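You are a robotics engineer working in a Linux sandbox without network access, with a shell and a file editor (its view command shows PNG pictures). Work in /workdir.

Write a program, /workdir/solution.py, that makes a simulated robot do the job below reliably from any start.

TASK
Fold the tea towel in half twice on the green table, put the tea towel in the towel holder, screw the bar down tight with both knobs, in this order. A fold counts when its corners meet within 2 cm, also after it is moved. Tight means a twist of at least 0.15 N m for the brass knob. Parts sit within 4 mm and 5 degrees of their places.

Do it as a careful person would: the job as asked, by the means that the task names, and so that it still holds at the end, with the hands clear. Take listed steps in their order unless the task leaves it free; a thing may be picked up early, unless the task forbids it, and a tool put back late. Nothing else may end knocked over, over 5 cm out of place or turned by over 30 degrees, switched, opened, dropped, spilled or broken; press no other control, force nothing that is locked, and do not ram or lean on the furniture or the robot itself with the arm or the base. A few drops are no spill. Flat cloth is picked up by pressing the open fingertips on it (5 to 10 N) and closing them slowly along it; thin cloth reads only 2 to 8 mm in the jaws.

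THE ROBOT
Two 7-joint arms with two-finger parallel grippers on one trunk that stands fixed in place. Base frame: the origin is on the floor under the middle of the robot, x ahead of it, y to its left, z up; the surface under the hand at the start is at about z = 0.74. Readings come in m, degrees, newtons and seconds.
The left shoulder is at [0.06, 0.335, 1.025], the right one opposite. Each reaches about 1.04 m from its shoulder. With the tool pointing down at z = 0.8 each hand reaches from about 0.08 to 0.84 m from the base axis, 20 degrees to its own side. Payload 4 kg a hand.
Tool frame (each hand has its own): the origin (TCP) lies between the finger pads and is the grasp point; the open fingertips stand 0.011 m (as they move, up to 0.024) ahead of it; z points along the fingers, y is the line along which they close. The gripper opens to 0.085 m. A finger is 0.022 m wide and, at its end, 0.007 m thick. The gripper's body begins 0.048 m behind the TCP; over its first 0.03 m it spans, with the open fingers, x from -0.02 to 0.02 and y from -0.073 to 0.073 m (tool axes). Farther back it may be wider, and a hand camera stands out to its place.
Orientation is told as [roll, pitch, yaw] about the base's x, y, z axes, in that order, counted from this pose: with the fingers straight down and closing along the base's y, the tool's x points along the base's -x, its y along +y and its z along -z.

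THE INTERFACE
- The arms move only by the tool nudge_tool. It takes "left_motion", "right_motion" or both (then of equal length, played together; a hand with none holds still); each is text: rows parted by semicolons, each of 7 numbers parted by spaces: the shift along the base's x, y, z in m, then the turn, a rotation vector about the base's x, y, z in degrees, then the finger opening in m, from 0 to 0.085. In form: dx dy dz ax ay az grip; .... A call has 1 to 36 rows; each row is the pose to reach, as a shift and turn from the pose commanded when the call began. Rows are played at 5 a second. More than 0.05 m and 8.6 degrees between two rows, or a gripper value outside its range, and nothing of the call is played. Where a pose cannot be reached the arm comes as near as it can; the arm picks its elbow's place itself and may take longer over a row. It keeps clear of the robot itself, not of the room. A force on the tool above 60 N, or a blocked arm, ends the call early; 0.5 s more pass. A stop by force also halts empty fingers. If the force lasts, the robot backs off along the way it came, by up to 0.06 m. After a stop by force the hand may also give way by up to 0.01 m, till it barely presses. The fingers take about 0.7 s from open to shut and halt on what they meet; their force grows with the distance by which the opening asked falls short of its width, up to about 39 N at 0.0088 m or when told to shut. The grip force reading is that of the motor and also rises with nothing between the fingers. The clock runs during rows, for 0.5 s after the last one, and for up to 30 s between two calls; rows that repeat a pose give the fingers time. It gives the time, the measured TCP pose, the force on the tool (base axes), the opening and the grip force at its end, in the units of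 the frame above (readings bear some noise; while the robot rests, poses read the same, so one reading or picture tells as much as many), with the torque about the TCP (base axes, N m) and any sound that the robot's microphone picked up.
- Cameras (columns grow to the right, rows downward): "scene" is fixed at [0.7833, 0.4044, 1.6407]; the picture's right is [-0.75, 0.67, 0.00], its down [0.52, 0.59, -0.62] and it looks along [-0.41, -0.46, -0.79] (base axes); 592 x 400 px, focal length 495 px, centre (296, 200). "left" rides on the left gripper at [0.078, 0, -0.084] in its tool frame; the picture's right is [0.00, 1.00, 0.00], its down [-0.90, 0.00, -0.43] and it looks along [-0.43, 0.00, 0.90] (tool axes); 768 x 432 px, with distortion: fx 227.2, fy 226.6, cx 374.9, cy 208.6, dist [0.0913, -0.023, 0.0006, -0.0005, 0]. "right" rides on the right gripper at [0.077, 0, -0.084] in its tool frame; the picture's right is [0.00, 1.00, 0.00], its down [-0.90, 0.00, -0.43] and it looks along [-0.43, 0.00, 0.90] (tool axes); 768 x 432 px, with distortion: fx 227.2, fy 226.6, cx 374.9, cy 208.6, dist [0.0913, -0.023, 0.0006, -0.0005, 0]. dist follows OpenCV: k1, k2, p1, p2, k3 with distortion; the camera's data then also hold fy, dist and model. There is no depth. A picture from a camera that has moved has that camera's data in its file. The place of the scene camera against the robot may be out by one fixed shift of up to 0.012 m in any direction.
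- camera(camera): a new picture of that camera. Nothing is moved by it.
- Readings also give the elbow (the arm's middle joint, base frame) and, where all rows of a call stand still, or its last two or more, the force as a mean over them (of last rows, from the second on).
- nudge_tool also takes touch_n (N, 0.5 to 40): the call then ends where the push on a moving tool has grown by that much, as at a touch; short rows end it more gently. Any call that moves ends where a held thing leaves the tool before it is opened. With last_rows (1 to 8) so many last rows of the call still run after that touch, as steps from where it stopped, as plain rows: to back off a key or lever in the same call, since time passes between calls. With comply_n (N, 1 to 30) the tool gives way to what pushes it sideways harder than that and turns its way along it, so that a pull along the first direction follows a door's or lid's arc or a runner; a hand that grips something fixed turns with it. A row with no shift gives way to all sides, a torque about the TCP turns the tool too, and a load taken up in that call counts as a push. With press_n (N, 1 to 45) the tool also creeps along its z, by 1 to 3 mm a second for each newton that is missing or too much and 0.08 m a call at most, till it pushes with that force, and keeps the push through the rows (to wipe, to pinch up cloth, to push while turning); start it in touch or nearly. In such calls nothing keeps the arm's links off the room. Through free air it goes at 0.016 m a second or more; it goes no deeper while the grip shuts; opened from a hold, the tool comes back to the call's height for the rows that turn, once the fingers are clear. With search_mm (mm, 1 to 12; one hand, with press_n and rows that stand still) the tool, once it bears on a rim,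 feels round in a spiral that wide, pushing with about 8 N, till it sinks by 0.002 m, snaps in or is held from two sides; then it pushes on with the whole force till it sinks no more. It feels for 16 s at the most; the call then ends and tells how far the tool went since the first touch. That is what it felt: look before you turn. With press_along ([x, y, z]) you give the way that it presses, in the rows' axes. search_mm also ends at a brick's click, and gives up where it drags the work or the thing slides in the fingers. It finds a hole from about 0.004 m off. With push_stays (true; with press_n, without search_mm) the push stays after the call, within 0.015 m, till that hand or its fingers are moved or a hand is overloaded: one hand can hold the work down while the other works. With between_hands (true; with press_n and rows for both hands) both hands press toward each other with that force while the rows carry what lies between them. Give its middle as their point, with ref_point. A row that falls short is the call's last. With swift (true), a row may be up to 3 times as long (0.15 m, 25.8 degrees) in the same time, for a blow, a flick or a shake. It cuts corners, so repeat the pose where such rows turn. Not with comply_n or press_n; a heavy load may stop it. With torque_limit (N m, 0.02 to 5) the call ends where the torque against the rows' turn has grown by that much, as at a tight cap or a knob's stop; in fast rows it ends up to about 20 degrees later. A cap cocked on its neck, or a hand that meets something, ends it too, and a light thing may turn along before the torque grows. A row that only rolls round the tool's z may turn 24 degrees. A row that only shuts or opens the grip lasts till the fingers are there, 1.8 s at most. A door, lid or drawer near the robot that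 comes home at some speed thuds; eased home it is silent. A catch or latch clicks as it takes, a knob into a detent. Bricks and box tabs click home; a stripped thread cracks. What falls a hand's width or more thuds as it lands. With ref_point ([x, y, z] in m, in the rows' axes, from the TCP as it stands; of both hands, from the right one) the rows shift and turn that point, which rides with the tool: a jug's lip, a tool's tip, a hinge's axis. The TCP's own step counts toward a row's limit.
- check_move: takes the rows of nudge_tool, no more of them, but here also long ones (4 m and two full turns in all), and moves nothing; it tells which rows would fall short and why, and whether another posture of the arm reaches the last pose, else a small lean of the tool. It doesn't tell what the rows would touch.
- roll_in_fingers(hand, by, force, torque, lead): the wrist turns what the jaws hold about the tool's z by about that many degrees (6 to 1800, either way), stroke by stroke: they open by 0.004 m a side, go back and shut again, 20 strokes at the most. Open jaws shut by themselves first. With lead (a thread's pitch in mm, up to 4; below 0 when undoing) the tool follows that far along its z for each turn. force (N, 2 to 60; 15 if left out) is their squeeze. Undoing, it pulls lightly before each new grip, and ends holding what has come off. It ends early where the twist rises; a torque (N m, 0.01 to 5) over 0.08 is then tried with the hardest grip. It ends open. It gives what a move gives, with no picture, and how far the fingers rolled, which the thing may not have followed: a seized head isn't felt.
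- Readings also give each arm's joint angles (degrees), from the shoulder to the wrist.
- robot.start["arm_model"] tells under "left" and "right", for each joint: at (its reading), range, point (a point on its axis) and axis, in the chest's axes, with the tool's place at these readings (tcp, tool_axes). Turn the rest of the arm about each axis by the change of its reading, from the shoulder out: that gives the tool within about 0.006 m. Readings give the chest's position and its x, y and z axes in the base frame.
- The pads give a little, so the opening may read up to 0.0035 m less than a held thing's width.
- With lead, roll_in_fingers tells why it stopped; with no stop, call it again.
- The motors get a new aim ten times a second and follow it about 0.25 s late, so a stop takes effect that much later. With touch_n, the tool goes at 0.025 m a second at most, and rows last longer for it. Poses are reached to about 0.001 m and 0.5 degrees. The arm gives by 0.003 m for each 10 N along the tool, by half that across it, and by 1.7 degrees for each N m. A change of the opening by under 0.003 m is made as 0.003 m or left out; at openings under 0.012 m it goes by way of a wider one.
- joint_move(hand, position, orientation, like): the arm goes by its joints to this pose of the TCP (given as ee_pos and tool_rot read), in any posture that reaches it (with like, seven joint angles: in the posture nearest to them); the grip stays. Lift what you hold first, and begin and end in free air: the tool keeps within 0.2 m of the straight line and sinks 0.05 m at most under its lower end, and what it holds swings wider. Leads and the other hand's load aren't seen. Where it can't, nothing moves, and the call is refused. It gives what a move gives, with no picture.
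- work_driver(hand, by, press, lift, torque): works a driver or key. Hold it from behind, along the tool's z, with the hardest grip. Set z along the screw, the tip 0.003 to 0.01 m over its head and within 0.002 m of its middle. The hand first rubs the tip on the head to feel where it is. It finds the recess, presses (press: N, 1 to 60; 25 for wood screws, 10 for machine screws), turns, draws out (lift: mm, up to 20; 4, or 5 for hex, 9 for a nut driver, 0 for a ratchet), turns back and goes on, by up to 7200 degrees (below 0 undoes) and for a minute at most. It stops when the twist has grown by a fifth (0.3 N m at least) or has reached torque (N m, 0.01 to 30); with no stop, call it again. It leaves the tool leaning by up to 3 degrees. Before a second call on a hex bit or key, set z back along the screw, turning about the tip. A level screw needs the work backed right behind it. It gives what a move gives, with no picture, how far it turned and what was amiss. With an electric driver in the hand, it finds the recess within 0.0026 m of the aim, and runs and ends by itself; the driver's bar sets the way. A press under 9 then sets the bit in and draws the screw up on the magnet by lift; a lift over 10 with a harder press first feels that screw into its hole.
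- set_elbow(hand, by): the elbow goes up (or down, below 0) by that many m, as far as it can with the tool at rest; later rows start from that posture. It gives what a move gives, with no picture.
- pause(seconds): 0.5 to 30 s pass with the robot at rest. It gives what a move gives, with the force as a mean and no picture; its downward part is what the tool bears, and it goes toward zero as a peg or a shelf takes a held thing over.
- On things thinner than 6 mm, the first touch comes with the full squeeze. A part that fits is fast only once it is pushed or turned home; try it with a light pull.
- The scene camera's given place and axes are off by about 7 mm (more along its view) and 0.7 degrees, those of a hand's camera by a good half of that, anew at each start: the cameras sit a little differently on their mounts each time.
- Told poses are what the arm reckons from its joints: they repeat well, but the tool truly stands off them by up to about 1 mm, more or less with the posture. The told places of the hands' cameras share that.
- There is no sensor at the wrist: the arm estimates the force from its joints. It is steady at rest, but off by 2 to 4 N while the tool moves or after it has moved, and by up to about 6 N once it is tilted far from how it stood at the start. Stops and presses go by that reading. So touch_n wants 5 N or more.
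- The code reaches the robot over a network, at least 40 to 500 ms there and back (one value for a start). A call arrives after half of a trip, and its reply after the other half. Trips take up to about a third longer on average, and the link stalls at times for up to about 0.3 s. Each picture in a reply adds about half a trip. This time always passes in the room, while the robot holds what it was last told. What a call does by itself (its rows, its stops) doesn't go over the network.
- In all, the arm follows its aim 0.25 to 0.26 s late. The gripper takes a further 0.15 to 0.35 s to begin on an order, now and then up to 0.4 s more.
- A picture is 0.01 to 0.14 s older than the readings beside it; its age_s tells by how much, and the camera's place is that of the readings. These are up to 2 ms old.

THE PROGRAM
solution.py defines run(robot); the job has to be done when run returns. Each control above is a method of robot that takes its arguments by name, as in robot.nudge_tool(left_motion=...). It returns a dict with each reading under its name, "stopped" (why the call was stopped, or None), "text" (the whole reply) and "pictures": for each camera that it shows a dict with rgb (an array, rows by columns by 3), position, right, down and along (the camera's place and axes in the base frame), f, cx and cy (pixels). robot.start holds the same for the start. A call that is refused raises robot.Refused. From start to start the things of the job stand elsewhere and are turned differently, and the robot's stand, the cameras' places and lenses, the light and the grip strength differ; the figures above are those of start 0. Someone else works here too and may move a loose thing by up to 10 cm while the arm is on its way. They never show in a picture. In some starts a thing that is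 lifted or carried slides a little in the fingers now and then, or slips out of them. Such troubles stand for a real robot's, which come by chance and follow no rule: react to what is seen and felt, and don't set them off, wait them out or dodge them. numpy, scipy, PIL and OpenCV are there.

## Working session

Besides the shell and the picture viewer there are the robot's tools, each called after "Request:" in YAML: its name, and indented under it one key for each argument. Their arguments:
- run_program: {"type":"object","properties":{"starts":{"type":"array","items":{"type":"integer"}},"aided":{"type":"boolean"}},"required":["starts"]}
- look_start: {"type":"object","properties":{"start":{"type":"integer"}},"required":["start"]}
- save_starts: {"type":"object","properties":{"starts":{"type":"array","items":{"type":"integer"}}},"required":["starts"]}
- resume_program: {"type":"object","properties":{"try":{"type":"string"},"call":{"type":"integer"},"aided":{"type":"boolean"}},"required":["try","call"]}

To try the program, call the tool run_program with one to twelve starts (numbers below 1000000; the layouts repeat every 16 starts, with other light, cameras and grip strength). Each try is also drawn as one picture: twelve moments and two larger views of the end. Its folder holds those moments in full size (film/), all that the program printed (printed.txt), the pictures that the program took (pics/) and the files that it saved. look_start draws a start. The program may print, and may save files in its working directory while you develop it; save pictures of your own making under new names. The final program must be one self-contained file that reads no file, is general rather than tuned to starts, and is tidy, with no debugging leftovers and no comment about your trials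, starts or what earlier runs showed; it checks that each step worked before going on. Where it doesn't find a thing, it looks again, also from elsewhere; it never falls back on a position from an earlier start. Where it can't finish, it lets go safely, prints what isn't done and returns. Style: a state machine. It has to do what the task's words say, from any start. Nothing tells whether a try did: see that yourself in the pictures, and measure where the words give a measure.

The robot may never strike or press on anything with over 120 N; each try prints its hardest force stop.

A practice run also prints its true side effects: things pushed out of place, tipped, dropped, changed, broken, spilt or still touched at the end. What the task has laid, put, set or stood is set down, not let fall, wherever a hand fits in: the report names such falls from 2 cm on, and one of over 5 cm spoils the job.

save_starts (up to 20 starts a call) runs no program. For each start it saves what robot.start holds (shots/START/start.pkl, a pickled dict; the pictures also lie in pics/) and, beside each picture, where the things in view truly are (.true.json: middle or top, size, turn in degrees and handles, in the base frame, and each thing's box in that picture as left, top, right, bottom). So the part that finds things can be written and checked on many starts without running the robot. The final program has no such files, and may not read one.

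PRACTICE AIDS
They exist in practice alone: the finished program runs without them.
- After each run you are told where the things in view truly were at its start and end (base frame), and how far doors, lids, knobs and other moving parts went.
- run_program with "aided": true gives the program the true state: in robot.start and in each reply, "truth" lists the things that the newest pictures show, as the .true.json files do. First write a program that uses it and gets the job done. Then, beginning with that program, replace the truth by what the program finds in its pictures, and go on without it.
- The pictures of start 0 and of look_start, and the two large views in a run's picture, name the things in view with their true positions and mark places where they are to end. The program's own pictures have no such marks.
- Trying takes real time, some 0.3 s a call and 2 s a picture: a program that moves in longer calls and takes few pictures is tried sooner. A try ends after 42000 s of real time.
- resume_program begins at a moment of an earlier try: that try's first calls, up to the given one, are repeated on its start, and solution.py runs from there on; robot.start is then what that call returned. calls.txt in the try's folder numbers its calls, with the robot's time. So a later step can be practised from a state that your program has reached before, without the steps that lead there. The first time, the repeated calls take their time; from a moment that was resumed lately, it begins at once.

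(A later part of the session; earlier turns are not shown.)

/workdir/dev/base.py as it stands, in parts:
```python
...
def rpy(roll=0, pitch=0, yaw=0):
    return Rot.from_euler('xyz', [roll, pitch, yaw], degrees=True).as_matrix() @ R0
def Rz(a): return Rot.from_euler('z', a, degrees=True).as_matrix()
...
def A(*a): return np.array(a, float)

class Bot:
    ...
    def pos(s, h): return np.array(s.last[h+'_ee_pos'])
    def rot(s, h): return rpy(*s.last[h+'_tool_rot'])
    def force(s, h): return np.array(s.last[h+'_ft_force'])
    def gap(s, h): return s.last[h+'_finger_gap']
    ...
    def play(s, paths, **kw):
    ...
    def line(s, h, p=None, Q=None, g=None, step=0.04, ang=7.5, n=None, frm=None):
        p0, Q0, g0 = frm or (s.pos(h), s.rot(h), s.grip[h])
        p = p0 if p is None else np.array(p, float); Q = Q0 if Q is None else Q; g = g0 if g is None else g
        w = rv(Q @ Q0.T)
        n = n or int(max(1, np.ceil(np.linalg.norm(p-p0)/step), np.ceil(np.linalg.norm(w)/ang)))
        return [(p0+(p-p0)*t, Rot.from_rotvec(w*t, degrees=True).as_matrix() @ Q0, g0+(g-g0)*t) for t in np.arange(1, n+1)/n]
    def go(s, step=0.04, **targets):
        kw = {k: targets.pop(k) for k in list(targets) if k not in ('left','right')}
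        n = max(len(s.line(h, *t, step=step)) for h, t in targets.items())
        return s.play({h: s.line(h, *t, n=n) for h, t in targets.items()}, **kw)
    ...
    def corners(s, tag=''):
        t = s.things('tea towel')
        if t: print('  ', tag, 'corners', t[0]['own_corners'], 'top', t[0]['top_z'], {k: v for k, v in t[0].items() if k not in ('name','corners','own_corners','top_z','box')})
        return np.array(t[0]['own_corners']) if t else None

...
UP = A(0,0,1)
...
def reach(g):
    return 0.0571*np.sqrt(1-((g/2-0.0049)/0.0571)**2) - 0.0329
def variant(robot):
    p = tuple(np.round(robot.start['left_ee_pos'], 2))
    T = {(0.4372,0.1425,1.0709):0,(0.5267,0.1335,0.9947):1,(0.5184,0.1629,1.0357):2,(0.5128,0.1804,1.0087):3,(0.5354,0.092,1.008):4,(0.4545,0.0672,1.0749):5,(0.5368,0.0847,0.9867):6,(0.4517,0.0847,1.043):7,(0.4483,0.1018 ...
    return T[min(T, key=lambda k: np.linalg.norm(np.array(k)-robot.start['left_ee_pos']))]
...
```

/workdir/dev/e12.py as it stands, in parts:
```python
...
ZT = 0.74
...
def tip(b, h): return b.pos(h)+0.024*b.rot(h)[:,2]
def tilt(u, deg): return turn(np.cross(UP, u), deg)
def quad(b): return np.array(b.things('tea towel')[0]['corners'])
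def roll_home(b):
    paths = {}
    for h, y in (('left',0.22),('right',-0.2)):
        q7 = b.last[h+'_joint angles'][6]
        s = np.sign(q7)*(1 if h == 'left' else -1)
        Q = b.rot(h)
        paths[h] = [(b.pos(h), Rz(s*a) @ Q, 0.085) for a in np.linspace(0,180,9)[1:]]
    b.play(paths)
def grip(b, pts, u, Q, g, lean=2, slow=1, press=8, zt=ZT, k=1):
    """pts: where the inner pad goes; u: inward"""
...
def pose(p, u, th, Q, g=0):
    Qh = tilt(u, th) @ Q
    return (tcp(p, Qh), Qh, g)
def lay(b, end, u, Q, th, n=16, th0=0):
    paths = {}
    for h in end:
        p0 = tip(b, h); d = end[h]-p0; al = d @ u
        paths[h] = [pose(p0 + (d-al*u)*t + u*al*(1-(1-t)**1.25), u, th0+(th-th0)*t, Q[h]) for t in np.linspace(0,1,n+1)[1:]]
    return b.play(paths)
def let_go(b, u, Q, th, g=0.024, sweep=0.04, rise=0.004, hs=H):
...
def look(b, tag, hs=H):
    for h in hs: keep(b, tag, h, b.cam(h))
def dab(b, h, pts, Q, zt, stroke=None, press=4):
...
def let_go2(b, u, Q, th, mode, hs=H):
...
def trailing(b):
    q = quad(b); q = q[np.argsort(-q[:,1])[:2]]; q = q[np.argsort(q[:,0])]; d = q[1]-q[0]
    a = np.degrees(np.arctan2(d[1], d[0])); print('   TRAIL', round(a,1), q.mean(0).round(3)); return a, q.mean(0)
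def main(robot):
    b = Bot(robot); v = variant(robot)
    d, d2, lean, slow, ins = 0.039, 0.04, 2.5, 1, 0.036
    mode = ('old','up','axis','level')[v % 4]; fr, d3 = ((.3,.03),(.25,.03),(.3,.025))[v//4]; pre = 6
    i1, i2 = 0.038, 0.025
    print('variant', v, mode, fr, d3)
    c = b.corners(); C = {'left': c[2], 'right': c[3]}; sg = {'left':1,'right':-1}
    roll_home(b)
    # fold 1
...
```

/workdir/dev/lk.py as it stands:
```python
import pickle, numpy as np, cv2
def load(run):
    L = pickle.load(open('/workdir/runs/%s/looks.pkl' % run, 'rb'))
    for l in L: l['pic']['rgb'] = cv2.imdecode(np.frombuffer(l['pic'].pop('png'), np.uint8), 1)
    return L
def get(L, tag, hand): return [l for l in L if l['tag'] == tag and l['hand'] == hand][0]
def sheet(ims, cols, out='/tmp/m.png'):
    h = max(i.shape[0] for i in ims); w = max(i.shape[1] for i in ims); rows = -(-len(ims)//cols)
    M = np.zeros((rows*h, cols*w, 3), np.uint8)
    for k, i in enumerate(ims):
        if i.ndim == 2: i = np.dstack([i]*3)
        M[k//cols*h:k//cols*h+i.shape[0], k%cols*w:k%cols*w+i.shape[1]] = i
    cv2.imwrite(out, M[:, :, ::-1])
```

View /tmp/m.png

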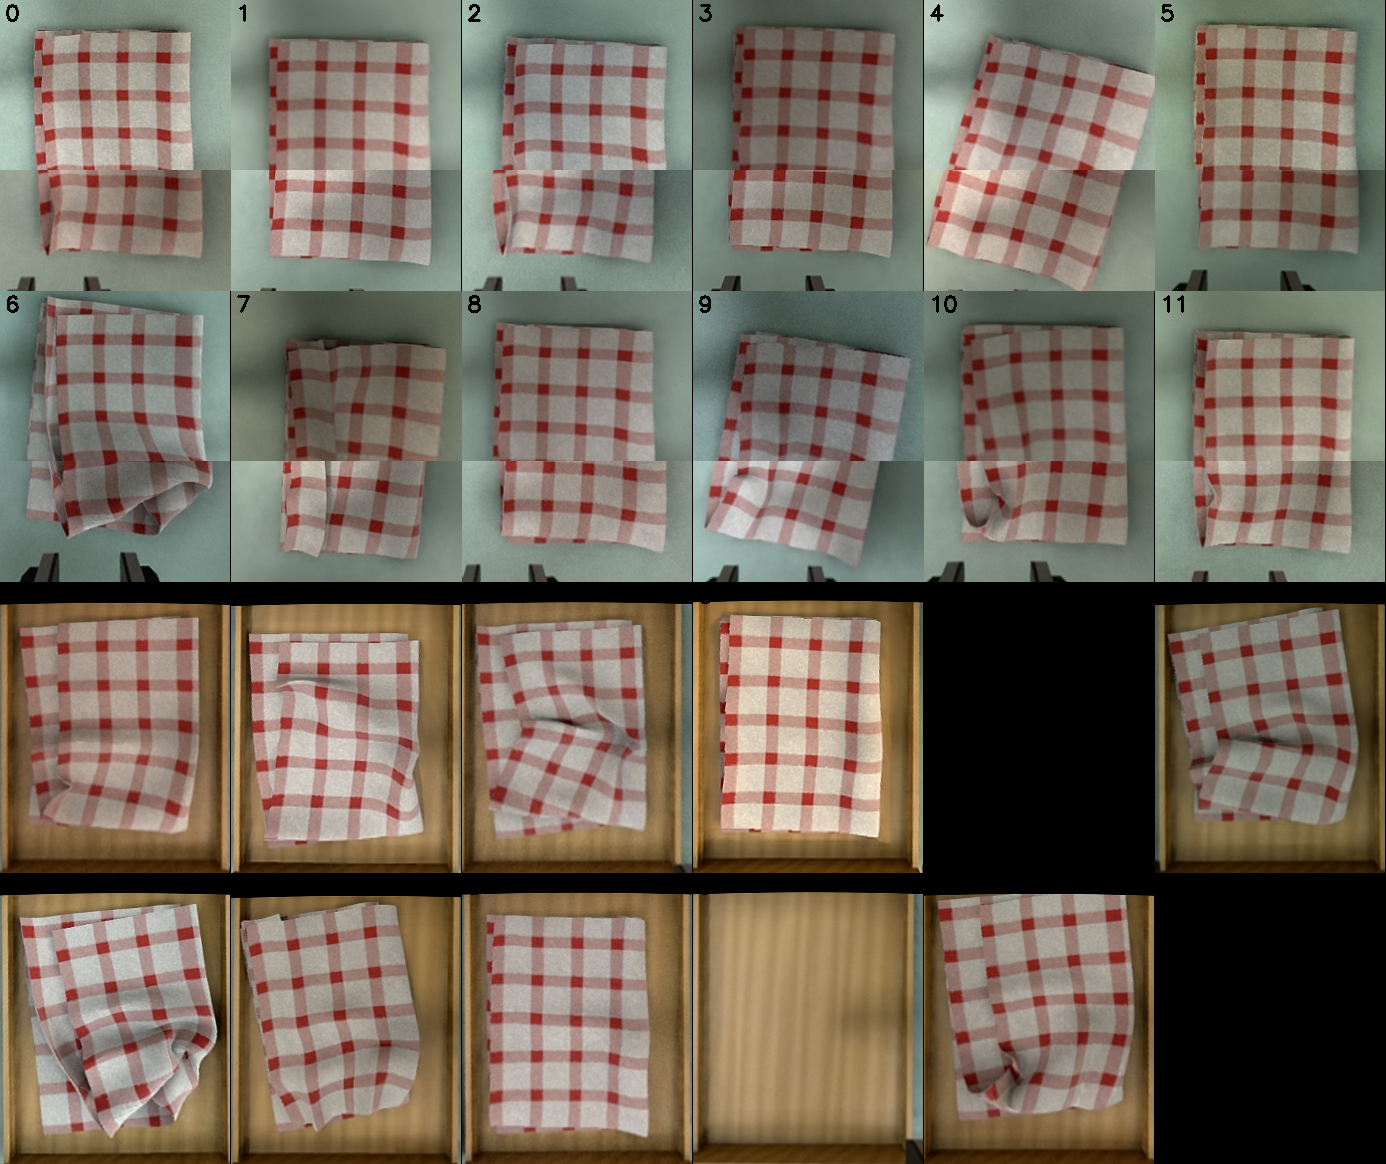

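```bash
cd /workdir/dev; python3 -c "
import lk, numpy as np, cv2
ims=[]
for s in range(12):
    L = lk.load('013_start%d'%s); l = lk.get(L,'top2','right')
    o = cv2.resize(l['pic']['rgb'][0:330,210:470],None,fx=1,fy=1); o=cv2.resize(o,(250,317))
    cv2.putText(o,'%d %.1f'%(s,1000*l['gap']['right']),(5,20),0,0.6,(0,0,255),2); ims.append(o)
for s in range(12):
    L = lk.load('013_start%d'%s); l = lk.get(L,'top2','left')
    o = l['pic']['rgb'][100:432,230:490]; o=cv2.resize(o,(250,317))
    cv2.putText(o,'%d %.1f'%(s,1000*l['gap']['left']),(5,20),0,0.6,(0,0,255),2); ims.append(o)
lk.sheet(ims,6)
"; for s in 4 9 6; do grep -E "(shut|top2|laid2|FOLD2) corners" ../runs/013_start$s/printed.txt | cut -c1-130 | sed -n 2,5p;  grep -A2 -E "\] (pressed|shut)" ../runs/013_start$s/printed.txt | grep right | sed -n 3,4p | cut -c1-110; done
```

```text
   shut corners [[0.623, -0.014, 0.741], [0.631, 0.263, 0.741], [0.635, 0.261, 0.742], [0.629, -0.015, 0.745]] top 0.763 {'centre'
   top2 corners [[0.622, 0.003, 0.864], [0.627, 0.146, 0.741], [0.631, 0.144, 0.742], [0.629, 0.002, 0.868]] top 0.885 {'centre': 
   laid2 corners [[0.622, 0.106, 0.75], [0.622, 0.132, 0.741], [0.625, 0.127, 0.754], [0.629, 0.107, 0.754]] top 0.771 {'centre': 
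   FOLD2 corners [[0.625, 0.149, 0.749], [0.626, 0.13, 0.741], [0.629, 0.128, 0.742], [0.634, 0.153, 0.747]] top 0.761 {'centre': 
     right [0.4506, -0.0325, 0.7631] [-2.9, 0.0, 179.9] F [0.1, -0.3, 8.0] gap 0.0485 1.3 q [61, 50, 42, 100, 
     right [0.4522, -0.0129, 0.7658] [-7.4, 0.3, 179.8] F [2.3, -1.6, 3.7] gap 0.0036 31.9 q [59, 49, 38, 101,
   shut corners [[0.623, -0.013, 0.741], [0.63, 0.264, 0.741], [0.634, 0.261, 0.742], [0.627, -0.015, 0.748]] top 0.763 {'centre':
   top2 corners [[0.622, 0.005, 0.864], [0.625, 0.149, 0.741], [0.629, 0.146, 0.742], [0.626, 0.004, 0.871]] top 0.886 {'centre': 
   laid2 corners [[0.619, 0.11, 0.753], [0.629, 0.141, 0.741], [0.632, 0.137, 0.742], [0.624, 0.112, 0.758]] top 0.774 {'centre': 
   FOLD2 corners [[0.621, 0.145, 0.75], [0.631, 0.137, 0.741], [0.634, 0.134, 0.742], [0.632, 0.151, 0.75]] top 0.77 {'centre': [0
     right [0.4503, -0.0318, 0.7626] [-2.8, 0.1, -180.0] F [-0.7, -2.2, 7.4] gap 0.0489 1.7 q [13, 52, -38, 98
     right [0.452, -0.0127, 0.7653] [-7.2, 0.4, 179.9] F [0.7, -2.4, 5.3] gap 0.0039 15.5 q [12, 52, -39, 98, 
   shut corners [[0.626, -0.016, 0.741], [0.633, 0.265, 0.741], [0.638, 0.261, 0.742], [0.63, -0.017, 0.745]] top 0.765 {'centre':
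   top2 corners [[0.624, 0.001, 0.862], [0.654, 0.148, 0.741], [0.658, 0.143, 0.742], [0.629, 0.001, 0.869]] top 0.886 {'centre': 
   laid2 corners [[0.65, 0.102, 0.753], [0.655, 0.15, 0.741], [0.66, 0.145, 0.742], [0.656, 0.107, 0.759]] top 0.791 {'centre': [0
   FOLD2 corners [[0.641, 0.137, 0.754], [0.655, 0.15, 0.741], [0.66, 0.145, 0.742], [0.66, 0.146, 0.755]] top 0.791 {'centre': [0
     right [0.4511, -0.0328, 0.7626] [-2.9, 0.1, 179.8] F [-2.5, -2.3, 7.3] gap 0.0485 1.2 q [75, 66, 72, 101,
     right [0.4523, -0.0147, 0.766] [-7.3, 0.0, 179.8] F [0.3, -3.2, 2.9] gap 0.0029 7.3 q [73, 65, 70, 101, -
```

View /tmp/m.png

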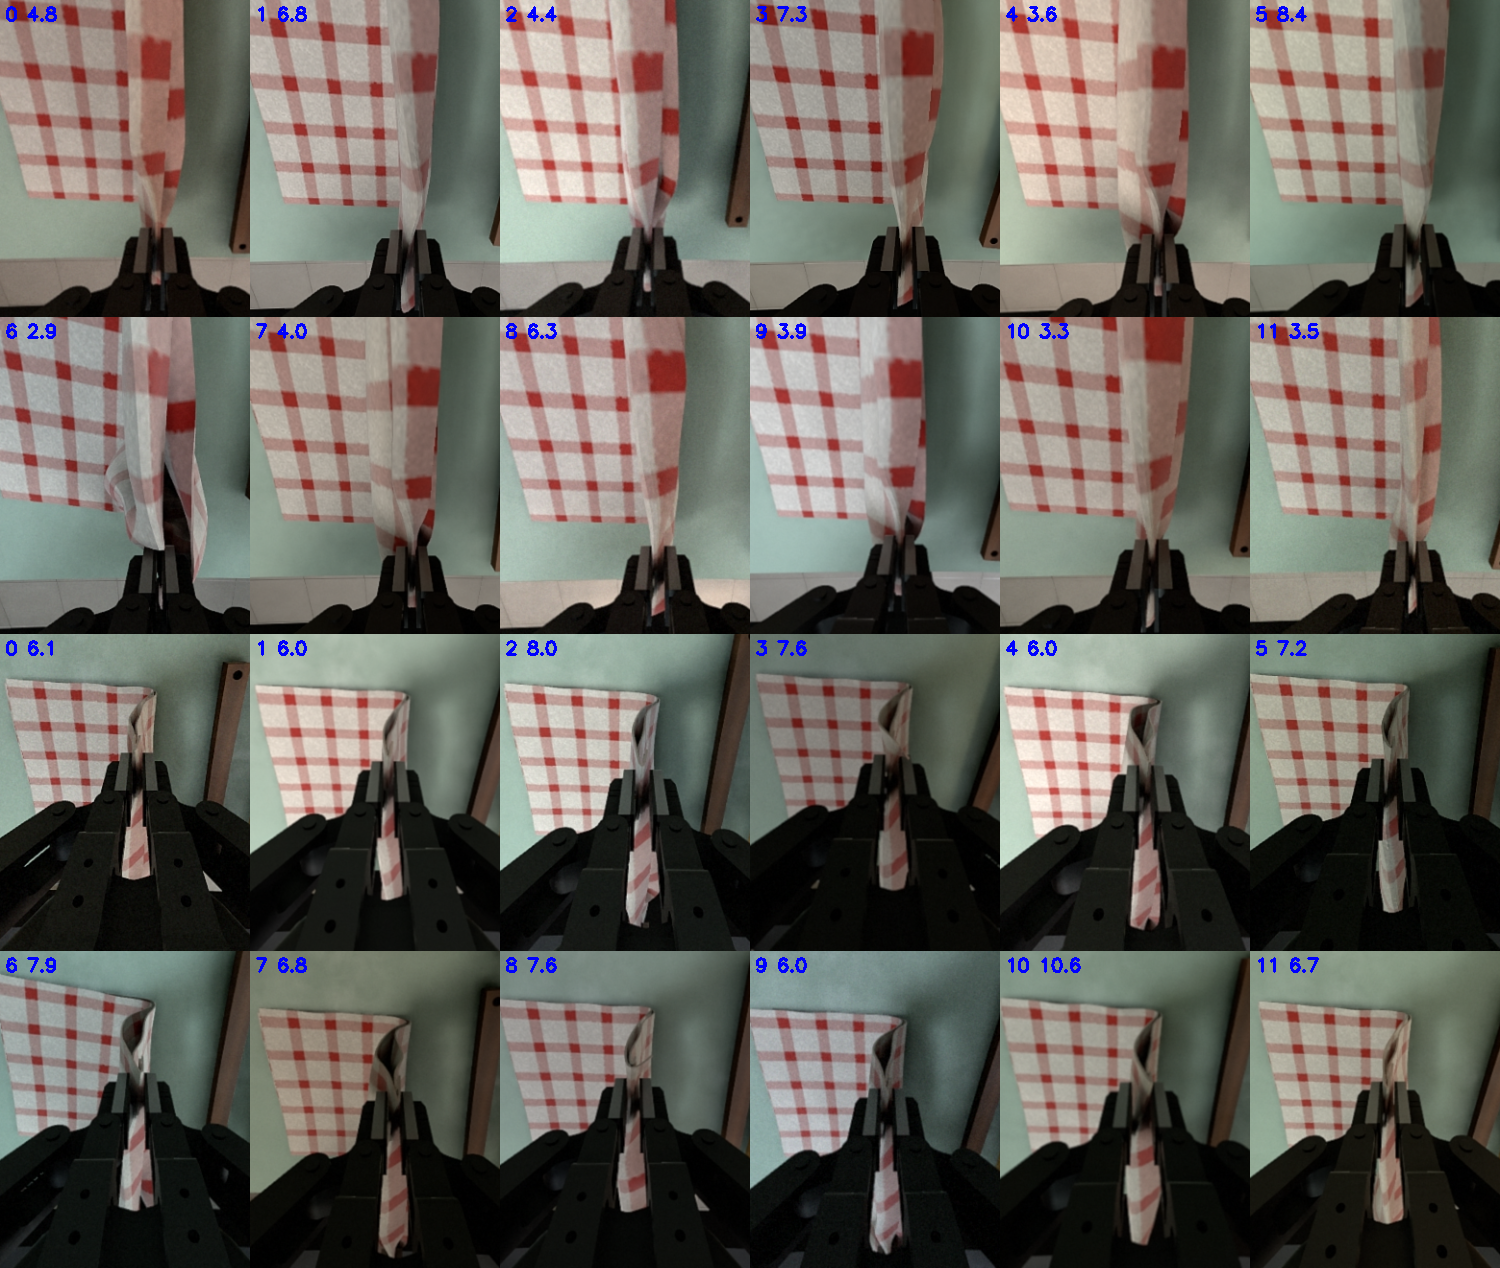

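```bash
cd /workdir/runs; grep -n "grip2\|grip(" 009_start0/solution.py 010_start0/solution.py 008_start0/solution.py 007_start0/solution.py | cut -c1-220; sed -n '/^def grip2/,/^def main/p' 009_start0/solution.py | diff - <(sed -n '/^def grip2/,/^def main/p' 010_start0/solution.py); cd ../dev; cat > gp.py <<'EOF'
import sys,re,ast,numpy as np
k=int(sys.argv[1])
for d in sys.argv[2:]:
    L=open(d+'/printed.txt').read().split('\n')
    P=[i for i,l in enumerate(L) if '] pressed' in l]; S=[i for i,l in enumerate(L) if '] shut' in l]
    if len(S)<=k: continue
    o=[d.split('/')[-1][:3]+'_'+d.split('start')[-1].rjust(2)]
    for j,h in ((1,'L'),(2,'R')):
        f=lambda i: [ast.literal_eval(x) for x in re.findall(r'\[[^\]]*\]',L[i+j])[:3]]
        a=f(P[k]); b=f(S[k]); T=ast.literal_eval(L[P[k]+3].split('torque')[1].strip())[j-1] if 'torque' in L[P[k]+3] else [0]*3
        o.append('%s z%.1f r%.1f F%.0f,%.0f Tx%.2f > F%.0f,%.0f gap %.1f'%(h,(a[0][2]-0.74)*1000,a[1][0],a[2][1],a[2][2],T[0],b[2][1],b[2][2],1000*float(re.search(r'gap (\S+)',L[S[k]+j]).group(1))))
    print(' | '.join(o))
EOF
python3 gp.py 1 ../runs/009_start{0,1,2,4,5,6} ../runs/010_start* ../runs/012_start* ../runs/013_start*
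```

```text
009_start0/solution.py:139:def grip(b, pts, u, Q, g, lean=2, slow=1, press=8, zt=ZT, k=1):
009_start0/solution.py:171:def grip2(b, pts, u, Q, g, t, press=10, slow=2, lmax=16, hs=H):
009_start0/solution.py:204:    grip(b, {h: C[h]+A(d,-ins*sg[h],0) for h in H}, u, Q, d+0.008, lean, slow)
009_start0/solution.py:221:    grip2(b, {'left': A(xf-i2, yl, 0)+u*d2, 'right': A(xn+i1, yl, 0)+u*d2}, u, Q, d2+0.008, 0.0028, press=8, lmax=7)
009_start0/solution.py:242:        grip2(b, {h: A(X[h], ye, 0)+ui*dd for h in todo}, ui, Q, dd+0.012, t3/1000, hs=todo)
010_start0/solution.py:139:def grip(b, pts, u, Q, g, lean=2, slow=1, press=8, zt=ZT, k=1):
010_start0/solution.py:171:def grip2(b, pts, u, Q, g, t, press=10, slow=2, lmax=16, hs=H):
010_start0/solution.py:204:    grip(b, {h: C[h]+A(d,-ins*sg[h],0) for h in H}, u, Q, d+0.008, lean, slow)
010_start0/solution.py:221:    grip2(b, {'left': A(xf-i2, yl, 0)+u*d2, 'right': A(xn+i1, yl, 0)+u*d2}, u, Q, d2+0.008, 0.0028, press=8, lmax=7)
010_start0/solution.py:240:    th3 = -grip2(b, {h: A(X, ye, 0)+ui*d3}, ui, Q, d3+0.012, t3/1000, hs=hs, lmax=lm)
008_start0/solution.py:139:def grip(b, pts, u, Q, g, lean=2, slow=1, press=8, zt=ZT, k=1):
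008_start0/solution.py:171:def grip2(b, pts, u, Q, g, t, press=10, slow=2, lmax=16, hs=H):
008_start0/solution.py:204:    grip(b, {h: C[h]+A(d,-ins*sg[h],0) for h in H}, u, Q, d+0.008, lean, slow)
008_start0/solution.py:221:    grip2(b, {'left': A(xf-i2, yl, 0)+u*d2, 'right': A(xn+i1, yl, 0)+u*d2}, u, Q, d2+0.008, 0.0028, press=8, lmax=7)
008_start0/solution.py:237:    grip2(b, {'right': A(xn+i1, ye, 0)+ui*d3, 'left': A(xf-i2, ye, 0)+ui*d3}, ui, Q, d3+0.01, t3/1000)
007_start0/solution.py:139:def grip(b, pts, u, Q, g, lean=2, slow=1, press=8, zt=ZT, k=1):
007_start0/solution.py:180:    grip(b, {h: C[h]+A(d,-ins*sg[h],0) for h in H}, u, Q, d+0.008, lean, slow)
007_start0/solution.py:193:    grip(b, {'left': A(xf-ins, yl-d2, 0), 'right': A(xn+ins, yl-d2, 0)}, u, Q, d2+0.008, lean, slow)
007_start0/solution.py:206:    grip(b, {'right': A(xn+ins, ye, 0)+ui*d3, 'left': A(xf-ins, ye, 0)+ui*d3}, ui, Q, d3+0.01, lean3, 1, zt=ZT+0.004, k=k3)
009_ 0 | L z22.6 r-2.7 F0,7 Tx0.16 > F-4,4 gap 6.7 | R z22.3 r-2.6 F-1,7 Tx-0.05 > F-2,5 gap 6.1
009_ 1 | L z22.1 r-2.9 F-1,8 Tx0.20 > F-4,6 gap 8.0 | R z21.9 r-2.7 F-0,8 Tx-0.21 > F-1,4 gap 7.2
009_ 2 | L z22.3 r-2.9 F1,8 Tx0.18 > F-2,6 gap 7.2 | R z22.6 r-2.6 F-1,8 Tx-0.21 > F-1,5 gap 6.8
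009_ 4 | L z22.0 r-2.5 F2,9 Tx0.04 > F-3,8 gap 7.1 | R z22.9 r-2.8 F-0,8 Tx-0.11 > F-4,3 gap 6.5
009_ 5 | L z21.9 r-2.6 F0,8 Tx-0.03 > F-1,6 gap 8.0 | R z22.7 r-2.7 F-0,8 Tx-0.23 > F-1,4 gap 7.2
009_ 6 | L z21.9 r-2.7 F2,8 Tx-0.06 > F-1,5 gap 7.9 | R z22.5 r-2.9 F-2,8 Tx0.15 > F-4,4 gap 7.9
010_ 0 | L z22.3 r-2.6 F-1,8 Tx0.37 > F-4,5 gap 7.2 | R z22.4 r-2.6 F-0,10 Tx-0.22 > F-3,4 gap 6.7
010_ 1 | L z22.3 r-2.7 F-0,8 Tx0.03 > F-2,6 gap 8.4 | R z21.9 r-2.7 F0,10 Tx-0.35 > F-2,5 gap 4.0
010_10 | L z22.2 r-2.6 F0,8 Tx-0.13 > F-2,5 gap 8.9 | R z23.1 r-2.4 F2,8 Tx-0.46 > F1,5 gap 6.9
010_11 | L z22.1 r-2.6 F2,8 Tx-0.23 > F0,6 gap 6.4 | R z22.1 r-2.8 F-1,8 Tx-0.12 > F-1,3 gap 3.5
010_12 | L z23.0 r-2.8 F0,8 Tx-0.07 > F-2,5 gap 6.9 | R z22.3 r-2.7 F-1,8 Tx-0.14 > F-1,5 gap 6.3
010_ 2 | L z22.4 r-2.8 F1,8 Tx-0.15 > F-1,5 gap 6.8 | R z22.7 r-3.0 F-0,8 Tx-0.28 > F-1,6 gap 3.2
010_ 4 | L z22.5 r-2.7 F0,8 Tx0.07 > F-2,5 gap 6.0 | R z23.0 r-2.5 F-2,8 Tx0.13 > F-3,5 gap 4.1
010_ 5 | L z21.7 r-2.5 F0,8 Tx0.03 > F-3,8 gap 8.8 | R z22.6 r-2.6 F-1,8 Tx-0.31 > F-1,4 gap 6.8
010_ 6 | L z21.9 r-2.6 F2,8 Tx-0.08 > F0,7 gap 7.7 | R z22.4 r-2.5 F-2,8 Tx0.04 > F-3,4 gap 7.7
010_ 7 | L z22.5 r-2.8 F-1,8 Tx-0.07 > F-3,5 gap 6.8 | R z22.5 r-2.6 F-1,8 Tx-0.12 > F-0,3 gap 5.9
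010_ 8 | L z21.7 r-2.6 F1,8 Tx-0.04 > F-2,5 gap 6.9 | R z22.5 r-2.7 F-0,8 Tx-0.16 > F-3,3 gap 3.6
010_ 9 | L z21.9 r-2.7 F1,8 Tx-0.13 > F-1,6 gap 7.5 | R z22.6 r-2.4 F-0,8 Tx-0.38 > F0,5 gap 6.8
012_ 0 | L z22.5 r-2.7 F-2,7 Tx0.29 > F-4,5 gap 7.2 | R z22.3 r-2.5 F-1,8 Tx-0.14 > F-3,5 gap 6.1
012_ 1 | L z22.3 r-2.4 F-1,8 Tx0.18 > F-4,7 gap 4.4 | R z21.7 r-2.7 F-0,7 Tx-0.19 > F-0,4 gap 3.2
012_10 | L z21.8 r-2.6 F-0,8 Tx-0.06 > F-3,7 gap 6.9 | R z23.3 r-2.7 F-1,9 Tx-0.30 > F-0,6 gap 3.3
012_11 | L z22.0 r-2.6 F1,8 Tx0.01 > F-2,4 gap 6.7 | R z21.8 r-2.7 F-1,8 Tx-0.25 > F-3,5 gap 7.2
012_ 2 | L z22.1 r-2.5 F2,8 Tx0.14 > F-3,8 gap 7.6 | R z22.6 r-2.9 F0,9 Tx-0.36 > F-1,5 gap 7.2
012_ 3 | L z22.2 r-2.8 F0,8 Tx0.01 > F-1,9 gap 8.3 | R z22.5 r-2.6 F-1,9 Tx-0.16 > F-0,4 gap 6.9
012_ 4 | L z22.4 r-2.6 F1,8 Tx-0.12 > F-2,7 gap 4.4 | R z22.5 r-2.6 F-2,9 Tx-0.02 > F-5,5 gap 4.1
012_ 5 | L z21.9 r-2.6 F-0,9 Tx0.01 > F-2,8 gap 8.8 | R z22.6 r-2.7 F1,7 Tx-0.49 > F-3,7 gap 6.0
012_ 6 | L z22.0 r-2.7 F1,8 Tx0.04 > F-0,6 gap 8.4 | R z22.4 r-2.8 F-2,8 Tx-0.08 > F-3,5 gap 6.5
012_ 7 | L z22.4 r-2.4 F0,8 Tx-0.19 > F-2,6 gap 8.1 | R z22.6 r-2.4 F-1,8 Tx-0.47 > F-1,5 gap 6.8
012_ 8 | L z21.9 r-2.4 F2,8 Tx-0.04 > F-3,5 gap 5.0 | R z22.8 r-2.7 F0,8 Tx-0.13 > F-3,5 gap 6.3
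012_ 9 | L z21.9 r-2.6 F0,8 Tx-0.04 > F-1,5 gap 7.5 | R z22.5 r-2.8 F-1,8 Tx-0.33 > F-1,6 gap 7.3
013_ 0 | L z22.6 r-2.8 F-2,8 Tx0.45 > F-4,4 gap 6.1 | R z22.2 r-2.8 F-1,9 Tx-0.12 > F-3,6 gap 4.8
013_ 1 | L z22.4 r-2.7 F-1,8 Tx0.14 > F-3,6 gap 6.0 | R z22.0 r-2.8 F-1,8 Tx-0.38 > F-1,6 gap 6.8
013_10 | L z22.2 r-2.6 F-3,8 Tx0.51 > F-3,8 gap 9.9 | R z23.2 r-2.7 F1,8 Tx-0.58 > F-1,7 gap 3.6
013_11 | L z22.0 r-2.7 F1,8 Tx-0.03 > F-1,5 gap 6.7 | R z22.2 r-2.9 F-0,7 Tx-0.06 > F-1,1 gap 4.0
013_ 2 | L z22.4 r-2.9 F2,8 Tx0.16 > F-2,6 gap 8.0 | R z22.6 r-2.9 F-1,8 Tx-0.14 > F-2,6 gap 4.8
013_ 3 | L z22.6 r-2.9 F2,8 Tx-0.55 > F-1,8 gap 7.6 | R z22.3 r-2.6 F-2,8 Tx-0.08 > F-1,5 gap 7.3
013_ 4 | L z22.3 r-2.7 F1,9 Tx0.03 > F-1,6 gap 6.0 | R z23.1 r-2.9 F-0,8 Tx-0.29 > F-2,4 gap 3.6
013_ 5 | L z22.3 r-2.7 F0,8 Tx-0.11 > F-2,5 gap 7.2 | R z22.6 r-2.8 F-1,8 Tx-0.33 > F-2,5 gap 8.4
013_ 6 | L z22.2 r-2.9 F1,8 Tx-0.02 > F-1,5 gap 7.9 | R z22.6 r-2.9 F-2,7 Tx0.11 > F-3,3 gap 2.9
013_ 7 | L z22.9 r-2.7 F2,8 Tx-0.12 > F-1,7 gap 6.8 | R z22.6 r-2.7 F0,8 Tx-0.22 > F-1,4 gap 4.0
013_ 8 | L z21.9 r-2.8 F2,9 Tx0.10 > F-1,5 gap 7.6 | R z22.5 r-2.5 F-2,9 Tx-0.09 > F-2,5 gap 6.9
013_ 9 | L z22.1 r-2.8 F2,9 Tx-0.20 > F-1,7 gap 6.0 | R z22.6 r-2.8 F-2,7 Tx-0.20 > F-2,5 gap 3.9
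```

```bash
cd /workdir/dev; python3 - <<'EOF'
s = open('e12.py').read()
head = s[:s.index('def main(robot):')]
main = '''
def grip3(b, pts, u, Q, g, t, press, lmax, hs, slow=2):
    lean = lambda gg: min(lmax, np.degrees(np.arcsin(min(1, t/(gg+0.007)))))
    def at(P, h, gg):
        Qh = tilt(u, -lean(gg)) @ Q[h]; out = -Qh[:,1]*np.sign(Qh[:,1] @ u)
        return P + out*gg/2 - Qh[:,2]*reach(gg), Qh
    P = {h: A(*pts[h][:2], ZT+t) for h in hs}
    b.go(**{h: (*at(P[h]+UP*0.03, h, g), g) for h in hs})
    b.go(step=0.015, **{h: (*at(P[h]+UP*0.002, h, g), g) for h in hs})
    b.play({h: b.line(h, n=7) for h in hs}, press_n=press)
    F0 = [b.force(h)[2] for h in hs]
    G = list(np.linspace(g, 0, int(round(g/0.004))+1)); paths = {}; back = {}
    for h in hs:
        p0, Q0 = b.pos(h), b.rot(h); pa, Qa = at(P[h], h, g)
        arm = np.interp(np.arange(1, (len(G)-1)*slow+4)/slow, np.arange(len(G)), G)
        cmd = [G[min(len(G)-1, (i+1)//slow+1)] for i in range(len(arm))]
        paths[h] = []
        for ga, gc in zip(arm, cmd):
            p, Qh = at(P[h], h, max(ga, 0.006))
            paths[h].append((p0+p-pa, Qh @ Qa.T @ Q0, gc))
        back[h] = []
        for gg in np.linspace(0.014, g+0.006, 7):
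            p, Qh = at(P[h], h, gg); back[h].append((p0+p-pa+UP*0.0005, Qh @ Qa.T @ Q0, gg))
        p, Qh, gg = back[h][-1]
        back[h] += [(p+UP*z, Qh, gg) for z in (0, 0.005, 0.015, 0.03)]
    b.play(paths)
    print('   PINCH', t, press, lmax, round(g,3), 'F0', F0, 'F1', [b.force(h)[2] for h in hs], 'gaps', [round(1000*b.gap(h),1) for h in hs])
    return -lean(0.006), back
def main(robot):
    b = Bot(robot); v = variant(robot)
    d, d2, lean, slow, ins = 0.039, 0.04, 2.5, 1, 0.036
    i1 = (0.018, 0.028)[v//6]; i2 = 0.028; fr = 0.32; pre = 8
    print('variant', v, i1)
    c = b.corners(); C = {'left': c[2], 'right': c[3]}; sg = {'left':1,'right':-1}
    roll_home(b)
    # fold 1
    u = A(1,0,0); Q = {h: rpy(0,0,180+90*sg[h]) for h in H}
    grip(b, {h: C[h]+A(d,-ins*sg[h],0) for h in H}, u, Q, d+0.008, lean, slow)
    p = {h: tip(b,h) for h in H}; sh = 0.03; xp = 0.342; th = 17
    o = b.play({h: [pose(A(p[h][0]+(xp-p[h][0])*t*t, p[h][1]+sh*min(1,1.5*t), ZT+0.2*t), u, 0, Q[h]) for t in np.linspace(0,1,13)[1:]] + [pose(A(xp+0.07*t, p[h][1]+sh, ZT+0.2), u, 0, Q[h]) for t in (0.25,0.5,0.75,1)] for h in H})
    c = b.corners('top')
    if o['stopped']: return
    far = {'left': c[1], 'right': c[0]}
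    lay(b, {h: A(far[h][0]-d+0.008, far[h][1]-ins*sg[h]+0.004, ZT+0.008) for h in H}, u, Q, th); b.corners('laid')
    let_go(b, u, Q, th); c = b.corners('FOLD1')
    q = quad(b); print(q.tolist())
    # fold 2
    Q = {h: rpy(0,0,180) for h in H}; u = A(0,1,0)
    def where():
        q = quad(b); c = b.corners('now'); xf = min(c[1][0], c[2][0]); near = q[np.argsort(q[:,0])[:2]]; nr = near[np.argmin(near[:,1])]
        return {'left': A(xf-i2, c[0][1], 0)+u*d2, 'right': A(nr[0]+i1, nr[1], 0)+u*d2}
    W = where()
    b.go(left=(A(W['left'][0],0.17,0.9), Q['left'], 0.085), right=(A(W['right'][0],W['right'][1]-0.04,0.87), Q['right'], 0.085))
    V = [(.0028,8,7),(.0038,8,7),(.0028,15,5),(.0038,15,5),(.002,10,3),(.005,10,9)]
    for k in range(9):
        t, pr, lm = V[(v+k) % 6] if k < 6 else V[3]
        _, back = grip3(b, where(), u, Q, d2+0.008, t, pr, lm, H); look(b, 'shut2_%d' % k, ('right',))
        if k >= 5 and min(b.gap(h) for h in H) > 0.0055: break
        if k < 8: b.play(back)
    p = {h: tip(b,h) for h in H}; L = 0.1565-d2; pull = 0.045
    o = b.play({h: [pose(p[h]-u*pull*t+UP*(L+0.012)*t, u, 0, Q[h]) for t in np.linspace(0,1,10)[1:]] + [pose(p[h]-u*pull+u*0.07*t+UP*(L+0.012), u, 0, Q[h]) for t in np.linspace(0,1,5)[1:]] for h in H})
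    look(b, 'top2'); c = b.corners('top2')
    if o['stopped']: return
    low = (c[1]+c[2])/2
    dx = low[0]-i2-p['left'][0]; T = {'left': 22, 'right': 22}
    lay(b, {h: A(p[h][0]+dx, low[1], ZT+0.011)-u*(d2-0.008) for h in H}, u, Q, 22, n=12); b.corners('laid2')
    let_go2(b, u, Q, T, 'up')
    look(b, 'fold2'); c = b.corners('FOLD2')
    q = quad(b); print(q.tolist())
    # transfer
    ui = A(0,1,0); u = -ui; h = 'right'; hs = (h,); Qr = Q[h]
    def crease():
        q = quad(b); b.corners('now'); e = q[np.argsort(q[:,1])[:2]]; e = e[np.argsort(e[:,0])]
        return e[0]+(e[1]-e[0])*fr, q[:,0].mean()
    E, xm = crease()
    b.go(left=(A(0.56,0.2,0.92), Q['left'], 0.085), right=(A(E[0],E[1]-0.02,0.87), Qr, 0.085)); look(b, 'pre3')
    b.go(left=(A(0.58,0.25,0.94), Q['left'], 0.085))
    V = [(.005,10,16,.035),(.004,15,8,.035),(.005,15,8,.045),(.0065,10,25,.035),(.0045,20,6,.04),(.004,10,16,.045)]
    for k in range(6):
        t, pr, lm, d3 = V[(v+k) % 6]; E, xm = crease()
        th3, back = grip3(b, {h: E+ui*d3}, ui, Q, d3+0.012, t, pr, lm, hs); th3 = -th3; look(b, 'shut3_%d' % k, hs)
        if k >= 3 and 0.0045 < b.gap(h) < 0.0105: break
        if k < 5: b.play(back)
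    P = tip(b,h); dx = 0.515-xm
    o = b.play({h: [pose(P+u*0.05*t+A(dx*t,0,0.055*t), u, th3+(30-th3)*t, Qr) for t in np.linspace(0,1,9)[1:]]})
    c = b.corners('top3')
    if o['stopped']: return
    X = P[0]+dx; yaw = -pre
    def at(y, z, th): return pose(A(X, y, z), Rz(yaw) @ u, th, Rz(yaw) @ Qr)
    b.go(step=0.015, right=at(-0.16, 0.80, 30)); b.go(left=(A(0.55,0.10,0.95), Q['left'], 0.085)); look(b, 'over', ('left',)); c = b.corners('over')
    a, m = trailing(b); yaw = np.clip(yaw-a, -20, 10); X += np.clip(0.515-m[0]-0.002*a, -0.02, 0.02)
    ye = max(-0.33, -0.16 + (-0.19-m[1]))
    b.go(step=0.012, right=at(-0.23, 0.795, 30)); b.go(step=0.01, right=at(ye+0.03, 0.775, 25)); look(b, 'nearly', ('left',)); c = b.corners('nearly')
    a, m = trailing(b); yaw = np.clip(yaw-a, -20, 10)
    ye = max(-0.35, ye+0.03 + min(0, -0.195-m[1]))
    b.go(step=0.008, right=at(ye, 0.766, 25)); b.corners('laid3'); print('   YAW', yaw, ye)
    let_go(b, Rz(yaw) @ u, {h: Rz(yaw) @ Qr}, 25, g=0.02, sweep=0.004, rise=0.008, hs=hs); c = b.corners('PUT'); trailing(b)
    print(quad(b).tolist())
    b.go(left=(A(0.45,0.25,0.97), Q['left'], 0.085), right=(A(0.49,-0.265,0.93), Qr, 0.085)); look(b, 'put', hs)
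    for k in range(2):
        b.go(right=(A(c[1][0]-0.09,c[1][1]-0.02,0.86), Qr, 0.085)); look(b, 'corner3' if k == 0 else 'corner4', hs); c = b.corners('seen')
        s = c[1:].mean(0)-c[0]; s[2] = 0
        if np.linalg.norm(s) < 0.01 and c[0,2]-c[1,2] < 0.012: break
        dab(b, h, [c[0]+A(-0.035,-0.03,0)], Qr, 0.752, stroke=s, press=3); c = b.corners('FIXED')
'''
open('e13.py','w').write(head+main)
EOF
cat base.py e13.py > ../solution.py; python3 -m py_compile ../solution.py
```

```text
(no output)
```

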